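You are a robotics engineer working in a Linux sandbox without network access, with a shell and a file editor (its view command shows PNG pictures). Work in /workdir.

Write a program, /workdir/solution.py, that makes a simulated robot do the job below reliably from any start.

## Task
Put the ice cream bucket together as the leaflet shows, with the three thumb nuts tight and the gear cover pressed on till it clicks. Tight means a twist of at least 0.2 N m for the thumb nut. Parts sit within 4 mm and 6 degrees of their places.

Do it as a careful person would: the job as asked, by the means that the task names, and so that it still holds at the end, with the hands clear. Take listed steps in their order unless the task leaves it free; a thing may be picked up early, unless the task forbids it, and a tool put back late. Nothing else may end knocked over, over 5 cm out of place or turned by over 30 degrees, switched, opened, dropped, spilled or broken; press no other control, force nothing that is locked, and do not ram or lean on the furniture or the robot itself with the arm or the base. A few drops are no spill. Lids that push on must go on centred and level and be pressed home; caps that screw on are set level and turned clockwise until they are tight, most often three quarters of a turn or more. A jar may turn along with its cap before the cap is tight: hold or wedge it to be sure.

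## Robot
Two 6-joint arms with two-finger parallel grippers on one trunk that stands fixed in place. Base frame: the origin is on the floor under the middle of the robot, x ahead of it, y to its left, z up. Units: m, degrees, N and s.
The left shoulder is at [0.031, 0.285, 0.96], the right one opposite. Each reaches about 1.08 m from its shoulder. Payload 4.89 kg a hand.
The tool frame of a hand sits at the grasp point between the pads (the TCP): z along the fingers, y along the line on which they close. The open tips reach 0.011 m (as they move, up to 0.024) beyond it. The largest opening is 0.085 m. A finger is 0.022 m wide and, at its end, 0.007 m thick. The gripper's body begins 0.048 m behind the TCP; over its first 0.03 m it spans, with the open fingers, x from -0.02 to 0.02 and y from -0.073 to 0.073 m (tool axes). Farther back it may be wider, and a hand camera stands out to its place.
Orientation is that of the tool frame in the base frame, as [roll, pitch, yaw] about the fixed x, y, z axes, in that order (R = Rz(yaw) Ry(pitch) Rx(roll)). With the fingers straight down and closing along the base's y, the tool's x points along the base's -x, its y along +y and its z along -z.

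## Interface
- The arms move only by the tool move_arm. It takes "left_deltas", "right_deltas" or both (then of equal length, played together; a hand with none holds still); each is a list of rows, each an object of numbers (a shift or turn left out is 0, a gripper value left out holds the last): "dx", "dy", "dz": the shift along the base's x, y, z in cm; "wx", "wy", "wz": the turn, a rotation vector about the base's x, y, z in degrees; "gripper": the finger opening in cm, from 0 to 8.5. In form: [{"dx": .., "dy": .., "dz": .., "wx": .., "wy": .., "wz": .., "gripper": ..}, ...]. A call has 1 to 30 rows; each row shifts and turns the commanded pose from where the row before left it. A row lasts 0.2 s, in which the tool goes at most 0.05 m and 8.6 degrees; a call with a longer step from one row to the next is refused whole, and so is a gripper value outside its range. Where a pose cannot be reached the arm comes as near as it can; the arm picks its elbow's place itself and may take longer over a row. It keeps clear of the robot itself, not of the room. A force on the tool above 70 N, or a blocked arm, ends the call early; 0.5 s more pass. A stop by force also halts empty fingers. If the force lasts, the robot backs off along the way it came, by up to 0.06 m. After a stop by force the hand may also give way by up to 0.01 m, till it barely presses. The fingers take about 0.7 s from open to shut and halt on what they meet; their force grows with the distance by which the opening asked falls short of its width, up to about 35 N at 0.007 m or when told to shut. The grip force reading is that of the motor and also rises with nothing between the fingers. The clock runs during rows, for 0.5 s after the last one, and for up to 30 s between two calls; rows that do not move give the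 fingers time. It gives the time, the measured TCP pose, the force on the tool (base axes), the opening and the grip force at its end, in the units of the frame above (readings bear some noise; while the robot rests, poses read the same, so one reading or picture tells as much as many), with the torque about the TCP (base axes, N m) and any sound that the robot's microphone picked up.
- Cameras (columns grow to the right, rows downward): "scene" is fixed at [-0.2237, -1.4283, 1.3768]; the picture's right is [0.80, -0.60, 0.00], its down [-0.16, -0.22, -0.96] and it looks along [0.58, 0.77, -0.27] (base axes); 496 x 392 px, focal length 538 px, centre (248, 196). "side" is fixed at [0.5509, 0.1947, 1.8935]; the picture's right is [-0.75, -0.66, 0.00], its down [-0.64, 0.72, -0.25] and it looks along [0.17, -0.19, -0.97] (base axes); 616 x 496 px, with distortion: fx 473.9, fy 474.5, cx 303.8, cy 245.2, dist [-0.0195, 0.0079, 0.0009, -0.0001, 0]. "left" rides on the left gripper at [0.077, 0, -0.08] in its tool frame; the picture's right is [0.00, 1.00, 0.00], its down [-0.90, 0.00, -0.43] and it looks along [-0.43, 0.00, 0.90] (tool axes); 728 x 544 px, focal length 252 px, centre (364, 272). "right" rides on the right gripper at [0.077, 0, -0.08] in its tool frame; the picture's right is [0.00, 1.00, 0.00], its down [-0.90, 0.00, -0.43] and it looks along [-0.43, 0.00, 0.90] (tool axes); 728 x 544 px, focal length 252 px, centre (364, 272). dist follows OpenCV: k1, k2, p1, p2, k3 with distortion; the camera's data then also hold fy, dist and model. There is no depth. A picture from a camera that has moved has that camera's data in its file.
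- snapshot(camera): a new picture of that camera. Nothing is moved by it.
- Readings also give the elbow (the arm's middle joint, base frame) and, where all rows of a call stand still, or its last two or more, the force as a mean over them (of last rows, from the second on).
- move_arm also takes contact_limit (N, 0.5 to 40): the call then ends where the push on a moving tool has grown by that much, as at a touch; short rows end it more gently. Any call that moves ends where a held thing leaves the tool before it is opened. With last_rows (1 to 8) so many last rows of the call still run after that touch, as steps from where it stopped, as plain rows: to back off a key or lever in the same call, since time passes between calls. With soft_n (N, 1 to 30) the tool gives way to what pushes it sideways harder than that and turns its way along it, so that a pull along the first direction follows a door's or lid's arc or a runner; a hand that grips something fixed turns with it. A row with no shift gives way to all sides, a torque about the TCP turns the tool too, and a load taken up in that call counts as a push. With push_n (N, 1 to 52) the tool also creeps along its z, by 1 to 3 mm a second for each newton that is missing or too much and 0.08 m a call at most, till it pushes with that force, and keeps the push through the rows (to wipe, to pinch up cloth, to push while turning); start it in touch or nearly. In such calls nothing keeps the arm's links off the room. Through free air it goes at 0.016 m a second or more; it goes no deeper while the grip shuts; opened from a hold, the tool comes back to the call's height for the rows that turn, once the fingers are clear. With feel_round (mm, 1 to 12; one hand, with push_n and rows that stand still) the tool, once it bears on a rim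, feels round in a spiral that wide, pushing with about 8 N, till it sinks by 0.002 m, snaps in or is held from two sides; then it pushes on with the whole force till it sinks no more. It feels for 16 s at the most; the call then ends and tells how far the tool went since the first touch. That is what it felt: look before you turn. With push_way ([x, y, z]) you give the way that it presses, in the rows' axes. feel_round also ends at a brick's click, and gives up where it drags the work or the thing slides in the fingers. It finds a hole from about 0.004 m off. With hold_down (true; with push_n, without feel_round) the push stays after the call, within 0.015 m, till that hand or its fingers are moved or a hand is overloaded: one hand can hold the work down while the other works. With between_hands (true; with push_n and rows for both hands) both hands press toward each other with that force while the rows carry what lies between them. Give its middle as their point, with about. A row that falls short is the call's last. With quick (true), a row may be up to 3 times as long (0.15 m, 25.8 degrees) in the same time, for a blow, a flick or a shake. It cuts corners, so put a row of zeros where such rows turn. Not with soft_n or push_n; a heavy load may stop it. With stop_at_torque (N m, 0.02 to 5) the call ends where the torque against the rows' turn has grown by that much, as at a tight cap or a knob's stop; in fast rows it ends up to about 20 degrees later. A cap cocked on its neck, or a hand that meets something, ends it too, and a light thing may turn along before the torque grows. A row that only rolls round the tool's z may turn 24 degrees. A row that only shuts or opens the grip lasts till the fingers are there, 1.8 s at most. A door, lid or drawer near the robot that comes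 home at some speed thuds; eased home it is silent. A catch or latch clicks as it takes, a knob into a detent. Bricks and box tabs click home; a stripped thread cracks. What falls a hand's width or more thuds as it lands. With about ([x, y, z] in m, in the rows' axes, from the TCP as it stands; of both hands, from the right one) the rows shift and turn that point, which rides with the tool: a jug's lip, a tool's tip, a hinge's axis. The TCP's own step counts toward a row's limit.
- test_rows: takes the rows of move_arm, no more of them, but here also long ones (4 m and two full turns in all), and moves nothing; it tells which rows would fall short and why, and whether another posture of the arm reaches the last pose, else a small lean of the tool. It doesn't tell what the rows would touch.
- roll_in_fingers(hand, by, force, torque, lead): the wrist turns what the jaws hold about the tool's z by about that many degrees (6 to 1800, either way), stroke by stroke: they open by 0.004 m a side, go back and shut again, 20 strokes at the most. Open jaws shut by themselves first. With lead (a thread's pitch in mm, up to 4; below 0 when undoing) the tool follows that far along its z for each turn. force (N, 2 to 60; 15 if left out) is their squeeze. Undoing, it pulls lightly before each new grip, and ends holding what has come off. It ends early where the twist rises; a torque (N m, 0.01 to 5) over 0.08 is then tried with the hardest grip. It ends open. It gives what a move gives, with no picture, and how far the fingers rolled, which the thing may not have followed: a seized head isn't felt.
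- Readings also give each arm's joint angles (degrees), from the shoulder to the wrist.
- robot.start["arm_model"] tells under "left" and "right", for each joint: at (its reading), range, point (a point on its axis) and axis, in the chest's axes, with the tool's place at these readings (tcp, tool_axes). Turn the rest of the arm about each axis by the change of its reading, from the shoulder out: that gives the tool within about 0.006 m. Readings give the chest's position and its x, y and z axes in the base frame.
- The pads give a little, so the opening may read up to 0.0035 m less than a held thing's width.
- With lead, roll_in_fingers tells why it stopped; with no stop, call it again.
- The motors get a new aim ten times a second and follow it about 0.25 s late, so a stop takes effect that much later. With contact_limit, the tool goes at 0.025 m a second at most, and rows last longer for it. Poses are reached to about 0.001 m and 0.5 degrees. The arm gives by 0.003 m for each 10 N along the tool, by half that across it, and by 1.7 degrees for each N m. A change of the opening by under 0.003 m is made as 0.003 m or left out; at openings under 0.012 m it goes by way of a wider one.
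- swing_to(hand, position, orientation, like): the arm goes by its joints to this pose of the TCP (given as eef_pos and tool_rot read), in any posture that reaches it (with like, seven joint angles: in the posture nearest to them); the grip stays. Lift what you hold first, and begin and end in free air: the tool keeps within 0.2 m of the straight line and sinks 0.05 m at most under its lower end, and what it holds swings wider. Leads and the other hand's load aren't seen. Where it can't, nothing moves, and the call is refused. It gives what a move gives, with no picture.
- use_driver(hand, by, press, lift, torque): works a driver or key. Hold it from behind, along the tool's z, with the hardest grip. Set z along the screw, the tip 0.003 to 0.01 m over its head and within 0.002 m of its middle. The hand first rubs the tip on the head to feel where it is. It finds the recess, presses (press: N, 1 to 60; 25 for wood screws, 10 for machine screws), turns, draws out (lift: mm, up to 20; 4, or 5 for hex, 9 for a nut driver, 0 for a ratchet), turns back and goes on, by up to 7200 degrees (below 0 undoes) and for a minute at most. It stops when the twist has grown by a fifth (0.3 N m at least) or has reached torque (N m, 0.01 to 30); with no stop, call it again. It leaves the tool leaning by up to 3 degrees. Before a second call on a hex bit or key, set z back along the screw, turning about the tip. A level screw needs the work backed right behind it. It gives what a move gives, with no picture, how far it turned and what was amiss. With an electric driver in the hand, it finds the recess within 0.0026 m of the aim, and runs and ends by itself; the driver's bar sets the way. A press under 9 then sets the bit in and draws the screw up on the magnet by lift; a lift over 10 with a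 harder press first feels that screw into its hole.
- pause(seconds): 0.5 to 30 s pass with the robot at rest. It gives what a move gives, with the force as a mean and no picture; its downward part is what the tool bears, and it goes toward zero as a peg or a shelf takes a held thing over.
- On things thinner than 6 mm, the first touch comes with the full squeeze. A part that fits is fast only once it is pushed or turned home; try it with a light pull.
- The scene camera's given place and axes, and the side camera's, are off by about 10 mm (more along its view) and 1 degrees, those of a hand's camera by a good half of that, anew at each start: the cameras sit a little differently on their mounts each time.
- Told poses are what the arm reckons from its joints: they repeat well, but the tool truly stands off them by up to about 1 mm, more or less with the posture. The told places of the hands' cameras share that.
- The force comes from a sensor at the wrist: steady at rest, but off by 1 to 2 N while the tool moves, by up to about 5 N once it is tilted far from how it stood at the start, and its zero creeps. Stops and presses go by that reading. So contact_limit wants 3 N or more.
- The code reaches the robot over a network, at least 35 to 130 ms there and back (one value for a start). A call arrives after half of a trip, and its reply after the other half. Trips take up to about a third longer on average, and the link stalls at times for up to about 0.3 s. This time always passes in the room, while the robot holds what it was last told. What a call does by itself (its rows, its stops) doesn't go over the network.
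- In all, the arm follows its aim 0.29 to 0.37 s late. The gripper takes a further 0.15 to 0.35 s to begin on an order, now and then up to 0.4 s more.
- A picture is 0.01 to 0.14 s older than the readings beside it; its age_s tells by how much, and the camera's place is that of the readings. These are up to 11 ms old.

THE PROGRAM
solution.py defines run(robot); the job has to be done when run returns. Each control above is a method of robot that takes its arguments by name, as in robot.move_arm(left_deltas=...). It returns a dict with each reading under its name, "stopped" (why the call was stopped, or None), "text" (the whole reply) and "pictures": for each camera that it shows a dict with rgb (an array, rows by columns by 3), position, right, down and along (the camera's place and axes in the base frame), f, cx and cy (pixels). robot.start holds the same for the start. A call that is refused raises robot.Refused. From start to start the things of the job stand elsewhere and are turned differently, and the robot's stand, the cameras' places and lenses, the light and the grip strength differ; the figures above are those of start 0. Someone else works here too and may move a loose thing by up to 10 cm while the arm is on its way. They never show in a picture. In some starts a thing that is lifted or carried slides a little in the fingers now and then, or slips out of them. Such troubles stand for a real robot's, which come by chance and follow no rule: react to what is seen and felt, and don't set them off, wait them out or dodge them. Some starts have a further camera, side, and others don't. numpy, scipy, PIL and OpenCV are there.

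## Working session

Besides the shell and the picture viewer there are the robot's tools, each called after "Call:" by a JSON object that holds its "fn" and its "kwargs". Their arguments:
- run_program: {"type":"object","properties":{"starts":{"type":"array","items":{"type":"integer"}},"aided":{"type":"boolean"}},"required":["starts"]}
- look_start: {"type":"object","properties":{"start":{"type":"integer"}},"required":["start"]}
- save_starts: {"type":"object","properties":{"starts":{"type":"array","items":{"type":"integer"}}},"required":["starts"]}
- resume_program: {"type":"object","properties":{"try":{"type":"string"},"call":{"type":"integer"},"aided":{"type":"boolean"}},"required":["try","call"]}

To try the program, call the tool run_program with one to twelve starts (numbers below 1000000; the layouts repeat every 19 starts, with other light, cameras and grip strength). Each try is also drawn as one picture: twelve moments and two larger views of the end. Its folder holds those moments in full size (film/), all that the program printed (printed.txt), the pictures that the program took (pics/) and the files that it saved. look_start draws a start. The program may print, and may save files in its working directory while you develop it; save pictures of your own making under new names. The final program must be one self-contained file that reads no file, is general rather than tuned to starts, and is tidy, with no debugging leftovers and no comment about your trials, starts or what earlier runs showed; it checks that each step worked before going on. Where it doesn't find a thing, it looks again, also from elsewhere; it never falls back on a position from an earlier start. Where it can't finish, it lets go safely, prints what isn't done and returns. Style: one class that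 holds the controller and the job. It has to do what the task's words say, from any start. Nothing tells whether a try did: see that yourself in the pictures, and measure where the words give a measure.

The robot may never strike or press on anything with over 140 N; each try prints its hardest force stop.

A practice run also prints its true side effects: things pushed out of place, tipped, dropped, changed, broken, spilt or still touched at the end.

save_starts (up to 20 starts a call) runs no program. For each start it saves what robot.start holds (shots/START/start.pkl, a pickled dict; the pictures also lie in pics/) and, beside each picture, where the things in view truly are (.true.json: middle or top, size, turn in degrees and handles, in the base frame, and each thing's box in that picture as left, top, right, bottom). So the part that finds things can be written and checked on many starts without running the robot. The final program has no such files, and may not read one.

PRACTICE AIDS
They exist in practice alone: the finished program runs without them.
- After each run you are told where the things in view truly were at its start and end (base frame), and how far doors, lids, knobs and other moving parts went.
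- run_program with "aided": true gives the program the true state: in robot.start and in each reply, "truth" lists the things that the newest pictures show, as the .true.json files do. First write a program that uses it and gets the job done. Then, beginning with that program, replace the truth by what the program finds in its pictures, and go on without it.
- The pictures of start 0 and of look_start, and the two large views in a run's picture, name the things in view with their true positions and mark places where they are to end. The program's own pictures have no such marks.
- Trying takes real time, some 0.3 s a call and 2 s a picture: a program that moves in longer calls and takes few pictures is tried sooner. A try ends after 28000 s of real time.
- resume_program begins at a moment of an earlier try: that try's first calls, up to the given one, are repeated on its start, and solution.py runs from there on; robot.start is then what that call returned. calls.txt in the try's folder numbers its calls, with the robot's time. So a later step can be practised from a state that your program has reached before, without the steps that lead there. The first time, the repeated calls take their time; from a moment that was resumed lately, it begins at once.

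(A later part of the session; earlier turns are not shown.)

```bash
cd /workdir; sed -n 1,330p src/f_job.py
```

```text
# ---------------------------------------------------------------- the controller and the job

class Mishap(Exception):
    """A step went wrong in a way that a new try may mend; lost: a thing that is not where it was."""

    def __init__(self, text, lost=None):
        super().__init__(text)
        self.lost = lost


class Impasse(Exception):
    """The job can't go on."""


class Assembler:
    def __init__(self, robot):
        self.robot, self.now = robot, dict(robot.start)
        self.lenses = {}
        for hand in HANDS:
            told = inverse(self.tool(hand)) @ told_camera(robot.start['pictures'][hand])
            self.lenses[hand] = SimpleNamespace(told=told, mount=told.copy())
        self.hand = 'right'     # the hand at work; the other one waits aside
        self.load = None        # the thing in that hand, and its pose in the tool's frame
        self.things = []        # all that has been found
        self.built = []         # the bucket and what is fitted to it
        self.table = None
        self.sounds = []

    # ------------------------------------------------------------ moving

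    def tool(self, hand=None):
        roll, pitch, yaw = self.now[f'{hand or self.hand}_tool_rot']
        return pose(self.now[f'{hand or self.hand}_eef_pos'], yaw, pitch, roll)

    def gap(self):
        return self.now[f'{self.hand}_finger_gap']

    def call(self, control, **arguments):
        """Runs a control and takes in its readings; gives why it stopped early, if it did."""
        try:
            reply = getattr(self.robot, control)(**arguments)
        except self.robot.Refused as refusal:
            raise Mishap(f'{control} was refused: {refusal}')
        self.now.update(reply)
        self.sounds += [line for line in reply['text'].splitlines() if line.startswith('heard')]
        if self.load:
            thing = self.load.thing
            self.relocate(thing, self.tool() @ self.load.pose)
            if self.gap() < 0.002 or 'left the tool' in (reply['stopped'] or ''):
                self.load = None
                self.relocate(thing, self.fallen(thing))
                raise Mishap(f'the {thing.kind} slipped out of the fingers')
        return reply['stopped']

    def fallen(self, thing):
        """The pose that a thing would have after sinking straight down, onto its seat or the table."""
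        if thing.kind in SEATS and self.over_bucket(thing.pose) and thing.pose[2, 3] > TABLE + SEATS[thing.kind].height - 0.005:
            return raised(thing.pose, TABLE + SEATS[thing.kind].height - thing.pose[2, 3])
        return raised(thing.pose, TABLE - skin_now(thing)[:, 2].min())

    def relocate(self, thing, place):
        """Notes a thing's new pose; what is fitted to the bucket goes along with it."""
        motion = place @ inverse(thing.pose)
        for part in self.built if thing.kind == 'bucket' else [thing]:
            part.pose = motion @ part.pose

    def follow(self, path, gap=None, **options):
        """Moves the hand through poses that are a row apart; tells whether it got to the end."""
        path = path + path[-1:] * SETTLING_ROWS
        for first in range(0, len(path), 30):
            some = path[first:first + 30]
            steps = [difference(b, a) for a, b in zip([path[first - 1] if first else self.tool()] + some, some)]
            rows = [dict(zip(('dx', 'dy', 'dz', 'wx', 'wy', 'wz'), np.r_[100 * step[:3], np.degrees(step[3:])].tolist()))
                    for step in steps]
            if gap is not None:
                rows[0]['gripper'] = 100 * gap
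            if self.call('move_arm', **{f'{self.hand}_deltas': rows}, **options):
                return False
        return True

    def move(self, goal, pace=0.02, **options):
        return self.follow(glide(self.tool(), goal, pace), **options)

    def grip(self, gap):
        self.call('move_arm', **{f'{self.hand}_deltas': [dict(gripper=100 * gap)]})

    def bulk(self, gap, load):
        """Points all over a hand and what it holds, in the tool's frame."""
        skin = hand_skin(round(gap * 1000))
        return np.r_[skin, carry(load.pose, SKINS[load.thing.kind])] if load else skin

    def room(self, hand, tool, bulk, spared=()):
        """The arm's least distance to the table and the things but the spared ones, and to the clutter."""
        balls = posture(hand, tool).balls
        points, radii = np.r_[carry(tool, bulk), balls], np.r_[np.zeros(len(bulk)), np.full(len(balls), 0.055)]
        least = min(0.04, 4 * (points[:, 2] - radii - TABLE).min() + 0.006)
        for thing in self.things:
            if least > -0.02 and thing not in spared:
                local = carry(inverse(thing.pose), points)
                low, high = BOUNDS[thing.kind]
                near = np.maximum(low - local, local - high).max(1) - radii < least
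                if near.any():
                    least = min(least, (distance_to(SOLIDS[thing.kind], local[near]) - radii[near]).min())
        if not self.table:
            return least, 0.04
        return least, (np.maximum(on_map(self.table, self.table.apart, points), points[:, 2] - TABLE - CLUTTER_HEIGHT) - radii).min()

    def aloft(self, tool, bulk):
        """The pose raised so far that the bulk passes over everything on the table."""
        top = max([TABLE + 0.175] + [skin_now(thing)[:, 2].max() for thing in self.built])
        return raised(tool, max(0, top + 0.025 - carry(tool, bulk)[:, 2].min()))

    def routes(self, goal, bulk):
        """Lists of corners on ways to a pose, the plainest first."""
        start = self.tool()
        steps = [pose(turn(UP, yaw) @ (0.05, 0, 0)) for yaw in range(0, 360, 60)]
        for leave, arrive in [(pose(), pose())] + [(step, pose()) for step in steps] + [(pose(), step) for step in steps]:
            for extra in (0, 0.05, -0.06):
                a, b = leave @ start, arrive @ goal
                over = [raised(end, max(0, self.aloft(end, bulk)[2, 3] - end[2, 3] + extra)) for end in (a, b)]
                yield [start, a, *over, b, goal]

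    def travel(self, goal, gap=None):
        """Goes to a pose over the top of things, on the first route that leaves enough room."""
        hand, spared = self.hand, [self.load.thing] if self.load else []
        bulk = self.bulk(max(self.gap(), gap or 0), self.load)
        ends = [(end[:3, 3], self.room(hand, end, bulk, spared)) for end in (self.tool(), goal)]
        best, best_lack = None, math.inf
        for corners in self.routes(goal, bulk):
            for long_way in (False, True):
                path = [drawn_in(hand, tool) for leg, (a, b) in enumerate(zip(corners, corners[1:])) if not np.allclose(a, b)
                        for tool in glide(a, b, 0.04, long_way and leg == 2)] or [goal]
                postures = [posture(hand, tool) for tool in corners[:1] + path]
                if all(p.reached for p in postures[1:]) and abs(np.diff([p.angles for p in postures], axis=0)).max() < 60:
                    break
            else:
                continue
            lack = 0
            for tool in path:
                wanted = np.min([(0.025, 0.025)] + [np.array(room) + 0.25 * np.linalg.norm(tool[:3, 3] - end) for end, room in ends], axis=0)
                room = self.room(hand, tool, bulk, spared)
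                lack = max(lack, *(wanted - room), math.inf if room[0] < min(0.002, wanted[0] - 0.002) else 0)
            if lack < best_lack:
                best, best_lack = path, lack
            if lack < 0.004:
                break
        if best is None:
            raise Mishap('there is no clear way for the arm')
        if not self.follow([tool for a, b in zip([self.tool()] + best, best) for tool in glide(a, b, 0.048)], gap):
            raise Mishap('the arm was stopped on its way')

    def park(self):
        self.travel(pose(np.array([0.45, 0.5, 1.08]) * mirror(self.hand)) @ DOWN, WIDEST)

    def use(self, hand):
        if hand != self.hand:
            self.park()
            self.hand = hand

    # ------------------------------------------------------------ looking

    def view(self):
        picture = self.robot.snapshot(camera=self.hand)['pictures'][self.hand]
        return make_view(picture, self.hand, self.gap(), self.lenses[self.hand])

    def survey(self, round_number):
        """Pictures of the whole table from both hands; each round takes them from other places."""
        views = []
        for hand in sorted(HANDS, key=lambda hand: hand == self.hand):
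            self.use(hand)
            for x, y, z, yaw, tilt in SURVEY:
                place = np.array([x - 0.04 * round_number, y + (0, 0.1, -0.08)[round_number], z]) * mirror(hand)
                self.travel(drawn_in(hand, pose(place, (yaw + 25 * round_number) * mirror(hand)[1], 180 - tilt)), WIDEST)
                views.append(self.view())
        return views

    def calibrate(self, views):
        """Finds the true mounts of the hands' cameras: first by the pads, then by the plainest things on the table."""
        lenses, marks = list(self.lenses.values()), []
        for hand in HANDS:
            find_pads([view for view in views if view.hand == hand])
        adjust(views, [], [], (3, 2, 2), lenses)
        sweep = new_sweep(views, *WORK_AREA)
        for kind in ('bucket', 'frame', 'can', 'lid', 'cover', 'gear'):
            marks += search(sweep, kind, marks, least=0)
        for _ in range(2):
            adjust(views, [standing(mark) for mark in marks], marks, (6, 5, 4, 3, 2, 2), lenses)

    def take_stock(self):
        """Finds all parts, and what else stands on the table."""
        wanted = dict(bucket=1, frame=1, rest=1, can=1, lid=1, cover=1, dasher=1, gear=1, nut=3, crank=1)
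        for round_number in range(3):
            views = self.survey(round_number)
            if not self.table:
                self.calibrate(views)
            sweep = new_sweep(views, *WORK_AREA)
            for kind in [kind for kind in wanted if wanted[kind]]:
                found = search(sweep, kind, self.things, wanted[kind])
                self.things += found
                wanted[kind] -= len(found)
            missing = [kind for kind in wanted if wanted[kind] and kind != 'rest']
            if len(missing) < 4:
                bodies = [standing(thing, 3) for thing in self.things]
                adjust(views, bodies, self.things, (3, 2, 2, 1.5), list(self.lenses.values()))
                self.table = map_table(sweep, self.things)
            if not missing:
                self.built = self.loose('bucket')
                return
        raise Impasse(f'not found: {", ".join(missing)}')

    def loose(self, kind=None):
        return [thing for thing in self.things if kind in (None, thing.kind) and thing not in self.built]

    def views_round(self, point, distance, height=None):
        """Goes round a point and gives one view of it after another: from that low where there is room, else from aloft."""
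        def clear(tool):
            room, apart = self.room(self.hand, tool, hand_skin(85))
            return posture(self.hand, tool).reached and room > 0.015 and apart > 0.01

        tools = []
        for step in range(5):
            lowest = pose((*point[:2], TABLE), yaw_of(self.tool()) + 180 + 72 * step) @ DOWN @ pose((distance - 0.077, 0, 0))
            tried = [raised(lowest, height or 0)] * bool(height) + [self.aloft(lowest, hand_skin(85))]
            tools += islice(filter(clear, (drawn_in(self.hand, tool) for tool in tried)), 1)
        while tools:
            roll = posture(self.hand, self.tool()).angles[5]
            tools.sort(key=lambda tool: abs(posture(self.hand, tool).angles[5] - 0.8 * roll))
            self.travel(tools.pop(0), WIDEST)
            yield self.view()

    def look(self, target=None):
        """Takes a picture and corrects by it what is known of the load, the assembly and the loose things near by."""
        view = self.view()
        if self.load:
            self.fit_load(view)
        for thing in self.loose():
            if not (self.load and thing is self.load.thing):
                self.check(view, thing, thing is target)
        if self.over_bucket(view.tool) and camera_of(view)[2, 3] > TABLE + 0.19:
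            self.fit_assembly(view)
        return view

    def over_bucket(self, place):
        return np.linalg.norm((place - self.built[0].pose)[:2, 3]) < 0.14

    def fit_load(self, view):
        thing, axes = self.load.thing, view.tool[:3, :3]
        thing.pose = view.tool @ self.load.pose
        share, _ = refit([view], thing, self.things, (1.5, 1.5, 0.5), (1, 2, 1.5), axes)
        twist = (9 if thing.kind == 'crank' else 2, 15, 3)
        slid, slid_share = hunt([view], thing, self.things, (12, 1.5, 12), twist, axes, view.tool[:3, 3])
        if slid_share > max(0.4, share + (0.2 if thing.kind == 'nut' else 0.08)):
            thing.pose, share = slid, slid_share
        if share < 0.3:
            raise Mishap(f'the {thing.kind} does not show in the fingers as it should')
        if thing.kind == 'cover':
            thing.pose = thing.pose @ pose(yaw=slot_of([view], thing, []) or 0)
        self.load.pose = inverse(view.tool) @ thing.pose

    def fit_assembly(self, view):
        bucket = self.built[0]
        before = pose((*bucket.pose[:2, 3], TABLE), yaw_of(bucket.pose))
        for widely in (False, True):
            if widely:
                lead = max(self.built, key=lambda thing: agreement([view], thing, self.things)[1])
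                place = hunt([view], lead, self.things, (10, 10, 0.5), (0.1, 0.1, 4), np.eye(3), before[:3, 3])[0]
                self.relocate(bucket, place @ inverse(lead.pose) @ bucket.pose)
            group = body(self.built, (2, 2, 0.4), (0.15, 0.15, 1.5))
            group.before = pose((*bucket.pose[:2, 3], TABLE), yaw_of(bucket.pose))
            for widths in ((5, 3), (2, 2, 1.5)):
                adjust([view], [group], self.things, widths)
            rated = [agreement([view], thing, self.things) for thing in self.built]
            if sum(((0.35 if widely else 0.45) - share) * count for share, count in rated) < 15:
                return
            self.relocate(bucket, before)
        raise Mishap('the bucket is not where it was', bucket)

    def check(self, view, thing, needed):
        """Makes sure that a loose thing in plain view is still there; follows it if it was moved."""
        seen = sightings([view], thing, self.things)
        if not seen or not needed and np.linalg.norm(middle_of(thing) - camera_of(view)[:3, 3]) > 0.33:
            return
        others = [other for other in self.things if other is not thing]
        trial = Thing(thing.kind, thing.pose)
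        group = standing(trial, 2)
        for widths in ((5, 4, 3), (2, 2)):
            adjust([view], [group], others, widths)
        share, count = agreement([view], trial, others)
        if share < 0.5 and count > 30:
            twist = (2, 2, 4) if thing.kind == 'crank' or tumbled(thing) else (0.1, 0.1, 3 if thing.kind in TURNED else 0.01)
            for place in [thing.pose] + [thing.pose @ NUT_OVERTURNED] * (thing.kind == 'nut' and needed):
                found = hunt([view], Thing(thing.kind, place), others, (5, 5, 0.5), twist, np.eye(3), middle_of(thing))
                trial.pose, share = max((trial.pose, share), found, key=lambda rated: rated[1])
        before = Thing(thing.kind, thing.pose)
        if share > 0.38:
            thing.pose = trial.pose if needed else thing.pose
        elif count > 30 and not self.search_near([view], thing) and needed and share < 0.28:
            raise Mishap(f'the {thing.kind} is not where it was', thing)
        moved = np.linalg.norm(middle_of(thing) - middle_of(before)) > 0.008 or thing.pose[:3, 2] @ before.pose[:3, 2] < 0.8
        if moved and not self.load:
            raise Mishap(f'the {thing.kind} does not lie as it did', thing)

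    def suspects(self, views, thing, reach, least):
        """The poses on the table, round a thing's last known place, at which the views seem to show it; the likeliest first."""
        middle = middle_of(thing)[:2]
        spread = reach + np.ptp(SKINS[thing.kind][:, :2]) / 2
        others = self.loose() if thing.kind == 'bucket' else [other for other in self.things if other is not thing]
        about_yaw = yaw_of(thing.pose) if thing.kind == 'bucket' else None
        sweep = new_sweep(views, middle - spread, middle + spread, others)
        return [found.pose for found in search(sweep, thing.kind, others, 3, least, about_yaw, any_way_up=True)
                if on_map(self.table, self.table.inside, middle_of(found)) > 0.004 and agreement(views, found, others)[1] > 25]

    def search_near(self, views, thing, reach=0.17):
        """Looks for a thing on the table, any way up; tells whether the views show it beyond doubt."""
        places = self.suspects(views, thing, reach, 0.52 if thing.kind == 'nut' else 0.45)
        if places:
            self.relocate(thing, places[0])
        return bool(places)

    def search_on_seat(self, views, thing):
        """Looks for a part that was let go over the bucket on or near its seat; tells whether it was found."""
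        if thing.kind not in SEATS or not self.over_bucket(thing.pose) or skin_now(thing)[:, 2].min() < TABLE + 0.008:
            return False
        seat, rated = SEATS[thing.kind], []
        others = [other for other in self.things if other is not thing]
        for height in np.arange(0.003, min(seat.gates[0], 0.066), 0.012):
            place = pose((*thing.pose[:2, 3], TABLE + seat.height + height), yaw_of(thing.pose))
            twist = (10, 10, 8 if thing.kind in TURNED else 0.01)
```

```bash
cd /workdir; sed -n 330,800p src/f_job.py | head -c 29000
```

```text
            twist = (10, 10, 8 if thing.kind in TURNED else 0.01)
            rated.append(hunt(views, Thing(thing.kind, place), others, (10, 10, 7), twist, np.eye(3), place[:3, 3]))
        place, share = max(rated, key=lambda r: r[1])
        if share > 0.45:
            thing.pose = place
        return share > 0.45

    def search_round(self, views, thing, reach, height=None):
        """Adds one view after another from round a thing's place, till they show it; tells whether they do."""
        for view in self.views_round(middle_of(thing), 0.11, height):
            views.append(view)
            if len(views) > 2 and (self.search_on_seat(views, thing) or self.search_near(views, thing, reach)):
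                return True
        return False

    def find_again(self, thing):
        """Finds a thing anew, first round where it was, then on the whole table, with a close look at all that is like it."""
        last, first_views = thing.pose, [self.view()]
        if self.search_round(first_views, thing, 0.17):
            return
        for views in chain([first_views], map(self.survey, range(3))):
            for place in self.suspects(views, thing, 0.55, 0.33):
                self.relocate(thing, place)
                if self.search_round([], thing, 0.02, 0.07 + np.ptp(SKINS[thing.kind], axis=0).max()):
                    return
                self.relocate(thing, last)
        raise Impasse(f'the {thing.kind} is lost')

    def find_slot(self, cover):
        """Turns the cover's frame so that x points out of its slot; tells whether the slot was seen."""
        self.use(min(HANDS, key=lambda hand: posture(hand, raised(cover.pose, 0.2) @ DOWN).stretch))
        views = []
        for view in self.views_round(cover.pose[:3, 3], 0.19):
            self.check(view, cover, True)
            views.append(view)
            yaw = slot_of(views, cover, self.things)
            if yaw is not None:
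                cover.pose = cover.pose @ pose(yaw=yaw)
                facing = self.aloft(cover.pose @ pose((0.09, 0, 0), 180) @ DOWN, hand_skin(85))
                if posture(self.hand, facing).reached and min(self.room(self.hand, facing, hand_skin(85))) > 0.015:
                    self.travel(facing)
                    yaw = slot_of([self.look(cover)], cover, self.things)
                    cover.pose = cover.pose @ pose(yaw=yaw or 0)
                return True
        return False

    # ------------------------------------------------------------ planning

    def seat_of(self, kind, stud=None, yaw=0):
        """Where a part belongs, going by the parts that are already fitted."""
        seat, bucket = SEATS[kind], self.built[0].pose
        host = next(thing for thing in self.built if thing.kind == seat.host)
        place = carry(host.pose, UP * BOUNDS[host.kind][1][2] * (host.kind != 'frame'))
        if stud is not None:
            place = carry(host.pose @ pose(yaw=stud), (STUD_CIRCLE / 1000, 0, 0.17))
        return pose((*place[:2], bucket[2, 3] + seat.height), yaw + yaw_of(host.pose if host.kind == 'frame' else bucket))

    def crowding(self, hand, tool, gap, *spared):
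        """What it costs for an open hand to come to a pose among the other things, and to rise from it."""
        rooms = []
        for near in (tool, raised(tool, 0.04), backed(tool, 0.04)):
            rooms.append(self.room(hand, near, hand_skin(round(gap * 1000)), spared))
            if rooms[-1][0] < 0.002:
                return math.inf
        room, apart = np.min(rooms, axis=0)
        return 40 * max(0, 1 - room / 0.015) ** 2 + 1500 * max(0, 0.025 - apart)

    def best_carry(self, thing, goals, rise, most_tilt=180, spared=()):
        """The cheapest hand, grip and goal (of those given, with their costs) to take and set down a thing, or None."""
        (how, grips), known = ways_to_hold(thing), {}

        def once(function, hand, tool, *more):
            key = (function.__name__, hand, (tool.round(4) + 0.0).tobytes())
            if key not in known:
                known[key] = function(hand, tool, *more)
            return known[key]

        picks = [(*effort(hand, thing.pose @ grip, 0.05), price, hand, grip)
                 for hand in HANDS for grip, price in grips if 180 - lean_of(grip) < most_tilt + 1]
        best, least = None, math.inf
        for cost, roll, price, hand, grip in sorted(picks, key=lambda pick: pick[0] + pick[2]):
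            if cost + price + 12 >= least:
                break
            cost += price + self.crowding(hand, thing.pose @ grip, how.opening, thing, *spared)
            skin = carry(grip, hand_skin(round(how.release * 1000)))
            for extra, goal in goals:
                if cost + extra + 12 >= least:
                    break
                if (skin @ goal[2, :3]).min() + goal[2, 3] < TABLE:
                    continue
                more, last_roll = once(effort, hand, goal @ grip, rise)
                total = cost + extra + more + 0.04 * abs(last_roll - roll)
                if total < least:
                    total += once(self.crowding, hand, goal @ grip, how.release, thing)
                if total < least:
                    best, least = SimpleNamespace(thing=thing, hand=hand, how=how, grip=grip, goal=goal, cost=total), total
        return best

    def free_places(self, thing, ways, hands, keep_off=()):
        """Poses of a thing that lies in one of the ways on free spots within the hands' reach, with their costs."""
        taken = [skin_now(other) for other in self.things if other is not thing] + list(keep_off)
        from_any, from_tall = (distances_from(footprints(self.table, [points[points[:, 2] > height] for points in taken]))
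                               for height in (0, TABLE + 0.07))
        spots = grid_of(*[np.arange(low, high, 0.025) for low, high in zip(*WORK_AREA)], [TABLE])
        able = np.array([sum(reaches(hand, spot + UP * (HOLDS[thing.kind].height + 0.1)) for hand in hands) for spot in spots])
        spots, able, costs = spots[able > 0], able[able > 0], []
        for way in ways:
            feet = spots[:, None] + carry(way, SKINS[thing.kind][::1 + len(SKINS[thing.kind]) // 100])
            near, tall, edge, clutter = (on_map(self.table, values, feet).min(1)
                                         for values in (from_any, from_tall, self.table.inside, self.table.apart))
            cost = 500 * np.max([0.045 - near, 0.075 - tall, 0.085 - edge, 0 * near], axis=0) - 5 * able
            cost += 40 * np.linalg.norm((spots - middle_of(thing))[:, :2], axis=1) + 10
            costs.append(np.where((near > 0.015) & (edge > 0.025) & (clutter > 0.09), cost, math.inf))
        order = np.argsort(np.min(costs, axis=0))
        places = [(cost[index], pose(spots[index]) @ way)
                  for index in np.r_[order[:8], order[8:60:4]] for way, cost in zip(ways, costs) if cost[index] < math.inf]
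        if tumbled(thing):
            places = [(cost + 1500 * drop, raised(place, drop)) for cost, place in places for drop in (0.004, 0.012)]
        return sorted(places, key=lambda place: place[0])

    def plan_shift(self, thing, hands=HANDS, keep_off=(), turns=ROUND, spared=()):
        """The best carry of a loose thing to a free spot, where it is to lie as near to upright as it can; or None."""
        plans = (self.best_carry(thing, self.free_places(thing, ways, hands, keep_off), 0.05, spared=spared)
                 for ways in ways_to_set_down(thing, turns))
        return next(filter(None, plans), None)

    def workplace(self, stuck, shunned):
        """The easiest track that brings the bucket within reach and off the shunned points, and the things in its way."""
        bucket, rated = self.built[0].pose, []
        for shift in grid_of(np.arange(-14, 5) * 0.02, np.arange(-10, 11) * 0.02, [0]):
            place, length = pose(shift) @ bucket, np.linalg.norm(shift)
            cost = awkwardness(place)
            if (distance_to(SOLIDS['bucket'], carry(inverse(place), shunned)) < 0.02).any():
                continue
            if cost < math.inf and (not length or on_map(self.table, self.table.inside, place[:3, 3]) > 0.105):
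                track = bucket[:3, 3] + np.outer(np.linspace(0, 1, 12), shift)
                in_way = [thing for thing in self.loose() if length and in_the_way(thing, track)]
                cost += sum(math.inf if thing.kind == 'rest' or thing is stuck else 1.2 if thing.kind in ('nut', 'gear') else 2
                            for thing in in_way)
                cost += 1.5 * (length > 0) + 8 * length + 60 * max(0, 0.21 - on_map(self.table, self.table.apart, place[:3, 3]))
                if cost < math.inf:
                    rated.append((cost, track, in_way))
        if not rated:
            raise Impasse('the bucket can not be brought within reach')
        return min(rated, key=lambda r: r[0])[1:]

    # ------------------------------------------------------------ handling

    def take(self, plan):
        """Closes the hand on a thing, looking at it again and again on the way down."""
        thing, how = plan.thing, plan.how
        self.use(plan.hand)
        over = self.aloft(backed(thing.pose @ plan.grip, 0.05), self.bulk(how.opening, None))
        self.travel(drawn_in(self.hand, over), how.opening)
        self.look(thing)
        self.travel(backed(thing.pose @ plan.grip, 0.05))
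        self.look(thing)
        for _ in range(2):
            if not self.move(thing.pose @ plan.grip, 0.005, contact_limit=6):
                raise Mishap(f'the hand met something on its way to the {thing.kind}')
            self.look(thing)
            if np.linalg.norm(difference(thing.pose @ plan.grip, self.tool())[:3]) < 0.0015:
                break
        self.grip(0)
        if not max(0.002, how.width - 0.006) < self.gap() < how.width + 0.006:
            raise Mishap(f'the fingers did not close on the {thing.kind}')
        held = inverse(self.tool()) @ thing.pose
        self.load = SimpleNamespace(thing=thing, how=how, pose=pose((0, -carry(held, plan.grip[:3, 3])[1], 0)) @ held)

    def lift(self, height=0.05):
        self.move(drawn_in(self.hand, raised(self.tool(), height)), 0.012)
        self.look()

    def holding_at(self, place):
        """The tool's pose that puts the load at a pose."""
        return place @ inverse(self.load.pose)

    def let_go(self):
        """Opens the fingers and draws them straight back off the thing."""
        gap = self.load.how.release if self.load else self.gap() + 0.014
        self.load = None
        self.grip(min(WIDEST, max(gap, 0.022)))
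        self.move(drawn_in(self.hand, backed(self.tool(), 0.045)), 0.012)

    def set_down(self, place):
        self.travel(self.holding_at(raised(place, 0.04)))
        self.look()
        self.move(self.holding_at(raised(place, 0.008)), 0.005, contact_limit=5)
        self.move(self.holding_at(raised(place, -0.008)), 0.002, contact_limit=4)
        thing = self.load.thing
        if thing.pose[2, 3] > place[2, 3] + 0.009:
            raise Mishap(f'the {thing.kind} met something on its way down')
        self.let_go()
        thing.pose = place
        thing.pose = self.fallen(thing)
        self.look(thing)

    def shift(self, plan):
        self.attend(plan.thing, lambda: (self.take(plan), self.lift(), self.set_down(plan.goal)))

    def shift_aside(self, thing, hands=HANDS, keep_off=(), turns=ROUND):
        """Carries a loose thing to a free spot; if it can't be taken, moves a neighbour that hinders the hand."""
        plan = self.plan_shift(thing, hands, keep_off, turns)
        if plan:
            return self.shift(plan)
        near = [other for other in self.loose() + self.built[:1] if other is not thing and other.kind != 'rest']
        near.sort(key=lambda other: distance_to(SOLIDS[other.kind], carry(inverse(other.pose), [middle_of(thing)]))[0])
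        for group in [[other] for other in near[:3]] + [near[:2], near[:3], near]:
            wished = self.plan_shift(thing, hands, keep_off, turns, group + self.built * (self.built[0] in group))
            for other in group if wished else ():
                tool = thing.pose @ wished.grip
                arm = np.r_[carry(tool, hand_skin(85)), posture(wished.hand, tool).balls[:5], skin_now(thing)]
                with suppress(Impasse):
                    if other.kind == 'bucket' and self.bring_bucket_near(thing, arm[::5]):
                        return
                plan = other.kind != 'bucket' and self.plan_shift(other, HANDS, [*keep_off, arm])
                if plan:
                    return self.shift(plan)
        raise Impasse(f'the {thing.kind} is out of reach')

    def attend(self, thing, action):
        """Does something with a thing; after a mishap, gets the hand free and finds things again."""
        try:
            action()
            return
        except Mishap as mishap:
            print(f'{mishap}; trying again')
            lost = mishap.lost
        for _ in range(3):
            try:
                self.free_hand()
                for some in [thing] if lost is None or lost is thing else [lost, thing]:
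                    self.find_again(some)
                return
            except Mishap as mishap:
                print(f'{mishap}; looking again')
        raise Impasse(f'the hand does not get back to the {thing.kind}')

    def free_hand(self):
        """Sets down what the hand holds, right where it is or else on a free spot, and draws back."""
        if self.load and self.load.thing.kind != 'bucket':
            thing = self.load.thing
            below = Thing(thing.kind, self.fallen(thing))
            try:
                if self.over_bucket(thing.pose) or any(overlap(below, other) for other in self.loose() if other is not thing):
                    return self.put_away()
            except Mishap as mishap:
                print(mishap)
            if self.load:
                self.move(raised(self.tool(), TABLE - self.tool()[2, 3]), 0.004, contact_limit=4)
        self.let_go()

    def put_away(self):
        """Sets what the hand holds back on the table."""
        thing, grip = self.load.thing, inverse(self.load.pose)
        self.move(drawn_in(self.hand, self.aloft(self.tool(), self.bulk(self.gap(), self.load))), 0.005, contact_limit=12)
        for ways in ways_to_set_down(thing, ROUND):
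            places = self.free_places(thing, ways, [self.hand])
            for cost, place in sorted(((cost + effort(self.hand, place @ grip, 0.05)[0], place) for cost, place in places),
                                      key=lambda r: r[0]):
                if cost < math.inf and self.crowding(self.hand, place @ grip, self.load.how.release, thing) < 40:
                    return self.set_down(place)
        raise Mishap(f'there is no free spot for the {thing.kind}')

    # ------------------------------------------------------------ the steps of the job

    def bring_bucket_near(self, stuck=None, shunned=np.zeros((0, 3))):
        """Clears the way and pulls the bucket to where the hands get at all of it; tells whether that was needed."""
        bucket = self.built[0]
        for count in range(12):
            track, in_way = self.workplace(stuck, shunned)
            if np.allclose(track[0], track[-1]):
                return count > 0
            if in_way:
                ring = np.array([turn(UP, yaw) @ (0.135, 0, 0) for yaw in ROUND])
                self.shift_aside(in_way[0], keep_off=[(track[:, None] + ring).reshape(-1, 3)])
            else:
                self.attend(bucket, lambda: self.pull_bucket(track[-1] - track[0]))
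        raise Impasse('the bucket could not be brought within reach')

    def pull_bucket(self, shift):
        bucket, how, plans = self.built[0], HOLDS['bucket'], []
        for hand in HANDS:
            for grip, tilt in upright_grips('bucket'):
                tool = bucket.pose @ grip
                lead = unit((tool[:3, 3] - bucket.pose[:3, 3])[:2]) @ unit(shift[:2])
                if lead > 0.5 and tilt <= 30:
                    cost = tilt + 150 * (1 - lead) + sum(effort(hand, end, 0.05)[0] for end in (tool, pose(shift) @ tool))
                    if cost < math.inf:
                        cost += self.crowding(hand, tool, how.opening, bucket)
                        cost += sum(self.crowding(hand, pose(share * shift) @ tool, how.opening, *self.built) for share in (0.5, 1))
                        plans.append(SimpleNamespace(thing=bucket, hand=hand, how=how, grip=grip, cost=cost))
        plan = min(plans, key=lambda plan: plan.cost, default=None)
        if not plan or plan.cost == math.inf:
            raise Impasse('the bucket can not be taken by its rim')
        self.take(plan)
        pulled = self.move(pose(shift) @ self.tool(), 0.005, contact_limit=25)
        self.let_go()
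        if not pulled:
            raise Mishap('the bucket met something')
        self.find_again(bucket)

    def line_up(self, place):
        """Brings the load to a pose that is given anew after each look; tells whether it met nothing."""
        for _ in range(3):
            if not self.move(self.holding_at(place()), 0.005, contact_limit=5):
                return False
            self.look()
            off = difference(place(), self.load.thing.pose)
            if np.linalg.norm(off[:2]) < 0.0004 and np.linalg.norm(off[3:]) < 0.008:
                break
        return True

    def insert(self, stud, yaw):
        """Lowers the load onto its seat, lining it up by sight wherever the way gets narrow."""
        thing, kind = self.load.thing, self.load.thing.kind
        part = SEATS[kind]

        def over_seat(height):
            place = raised(self.seat_of(kind, stud, yaw), height)
            if kind in ('lid', 'frame') and height >= part.gates[0]:
                place[:2, 3] = self.seat_of('gear')[:2, 3]
            return place

        def height_left():
            return thing.pose[2, 3] - over_seat(part.proud)[2, 3]

        self.travel(self.holding_at(over_seat(part.gates[0] + 0.025)))
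        self.look()
        for attempt in range(3):
            if all(self.line_up(lambda: over_seat(gate)) for gate in part.gates):
                self.sink(over_seat, part.gates[-1], part.proud)
            if attempt and height_left() > 0.003:
                self.call('move_arm', **{f'{self.hand}_deltas': [{}] * 3}, push_n=7, feel_round=3, push_way=[0, 0, -1])
                self.move(raised(self.tool(), -height_left() - 0.003), 0.003, contact_limit=5)
            if height_left() < 0.003:
                return
            self.move(raised(self.tool(), part.gates[0] + 0.004 - part.proud - height_left()), 0.005, contact_limit=15)
            self.look()
        raise Mishap(f'the {kind} does not go in')

    def sink(self, over_seat, gate, proud):
        """The last stretch down: slowly through the gate and onto the seat."""
        heights = [gate]
        while heights[-1] > proud - 0.004:
            heights.append(heights[-1] - (0.005 if gate - 0.008 > heights[-1] > proud + 0.008 else 0.002))
        self.follow([self.holding_at(over_seat(height)) for height in heights[1:]], contact_limit=5)

    def sits(self, thing, stud, proud):
        """Whether a part is thought to be on its seat, at most so much too high."""
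        seat = self.seat_of(thing.kind, stud)
        off = (thing.pose - seat)[:3, 3]
        askew = abs(wrap(yaw_of(thing.pose) - yaw_of(seat))) if SEATS[thing.kind].yaws == (0,) else 0
        return np.linalg.norm(off[:2]) < 0.0035 and -0.003 < off[2] < proud + 0.003 and max(askew, lean_of(thing.pose)) < 5

    def confirm(self, thing, stud):
        """Measures a part and the assembly from two sides, and makes sure that it sits where it belongs."""
        views = list(islice(self.views_round(thing.pose[:3, 3], 0.1), 2))
        for view in views:
            self.fit_assembly(view)
        share, _ = refit(views, thing, self.things, 2, (2, 2, 2 if thing.kind in TURNED else 0.01))
        if share < 0.35 or not self.sits(thing, stud, 0):
            raise Mishap(f'the {thing.kind} does not sit right')

    def come_down_on(self, place, gap, thing):
        """Brings the handier hand, fingers straight down, to just over a pose; gives the tool's pose in that frame."""
        rated = [(effort(hand, place @ grip, 0.04)[0] + 5 * (hand != self.hand), hand, grip)
                 for hand in HANDS for grip in (pose(yaw=yaw) @ DOWN for yaw in ROUND)]
        cost, hand, grip = min(((cost + self.crowding(hand, place @ grip, gap, thing), hand, grip) for cost, hand, grip in rated),
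                               key=lambda r: r[0])
        if cost == math.inf:
            raise Impasse(f'no hand gets at the {thing.kind}')
        self.use(hand)
        self.travel(raised(place @ grip, 0.035), gap)
        self.look()
        return grip

    def tighten(self, nut, stud):
        """Rolls a nut down its stud, between the fingers, till the twist has risen."""
        def grip_place():
            seat = self.seat_of('nut', stud)
            return raised(seat, nut.pose[2, 3] - seat[2, 3] + HOLDS['nut'].height + tip_reach(HOLDS['nut'].width))

        centred = np.linalg.norm((self.tool() - grip_place())[:3, 3] * (1, 1, 0.4)) < 0.0012 and lean_of(self.tool()) > 178.5
        if not (self.load and centred):
            self.let_go()
            grip = self.come_down_on(grip_place(), HOLDS['nut'].opening, nut)
            if not self.move(grip_place() @ grip, 0.005, contact_limit=6):
                raise Mishap('the hand met something on its way to the nut')
        self.load = None
        for _ in range(5):
            if 'torque' in (self.call('roll_in_fingers', hand=self.hand, by=1080, lead=NUT_PITCH, torque=NUT_TORQUE) or ''):
                nut.pose = self.seat_of('nut', stud)
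                return self.let_go()
        raise Mishap('the nut does not get tight')

    def press_home(self, cover):
        """Presses the held cover down till it clicks; the finger tips come to bear on its top."""
        for force in (28, 40):
            if not self.clicked():
                self.call('move_arm', **{f'{self.hand}_deltas': [{}] * 12}, push_n=force)
        if not self.clicked():
            raise Mishap('the cover did not click')
        cover.pose[2, 3] = self.seat_of('cover')[2, 3]
        self.load = None
        self.move(raised(self.tool(), 0.004), 0.002, gap=HOLDS['cover'].release)

    def clicked(self):
        return any('snap' in sound or 'click' in sound for sound in self.sounds)

    def fit(self, thing, stud):
        """One try at fitting a part; where no grip serves for both taking and fitting it, it is brought nearer first."""
        kind, part = thing.kind, SEATS[thing.kind]
        if not self.sits(thing, stud, part.proud) or kind == 'cover' and not self.clicked():
            seats = [(0, self.seat_of(kind, stud, yaw)) for yaw in part.yaws]
            seat = seats[0][1]
            hands = [hand for hand in HANDS if reaches(hand, seat[:3, 3] + UP * (HOLDS[kind].height + 0.04))] or HANDS
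            if kind == 'cover' and (tumbled(thing) or not (self.over_bucket(thing.pose) or self.find_slot(thing))):
                return self.shift_aside(thing, hands, turns=ROUND if tumbled(thing) else ROUND[10:15])
            plan = self.best_carry(thing, seats, part.gates[0] + 0.03, part.tilt)
            if not plan:
                return self.shift_aside(thing, hands)
            self.take(plan)
            self.lift(max(0.05, (seat[2, 3] + part.gates[0] - thing.pose[2, 3]) * self.over_bucket(thing.pose)))
            self.sounds.clear()
            self.insert(stud, yaw_of(plan.goal) - yaw_of(seat))
            if kind == 'cover':
                self.press_home(thing)
            if kind != 'nut':
                self.let_go()
        if kind == 'nut':
            self.tighten(thing, stud)
        self.confirm(thing, stud)
        self.built.append(thing)

    def install(self, kind, stud):
        count = len(self.built)
        for _ in range(16):
            if awkwardness(self.built[0].pose, 0) == math.inf:
                self.bring_bucket_near()
            seat = self.seat_of(kind, stud)
            thing = min(self.loose(kind), key=lambda thing: np.linalg.norm((thing.pose - seat)[:3, 3]))
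            self.attend(thing, lambda: self.fit(thing, stud))
            if len(self.built) > count:
                return
        raise Impasse(f'the {kind} could not be fitted')

    def work(self):
        try:
            self.take_stock()
            self.bring_bucket_near()
            for kind, stud in STEPS:
                self.install(kind, stud)
                print(f'{kind} fitted')
        except (Mishap, Impasse) as trouble:
            left = ', '.join(kind for kind, _ in STEPS[max(0, len(self.built) - 1):])
            print(f'{trouble}. Not done: {left}')
        try:
            if self.load or self.tool()[2, 3] < TABLE + 0.2:
                self.free_hand()
            self.park()
        except Mishap as mishap:
            print(f'{mishap}; the hand stays where it is')


def run(robot):
    Assembler(robot).work()
```

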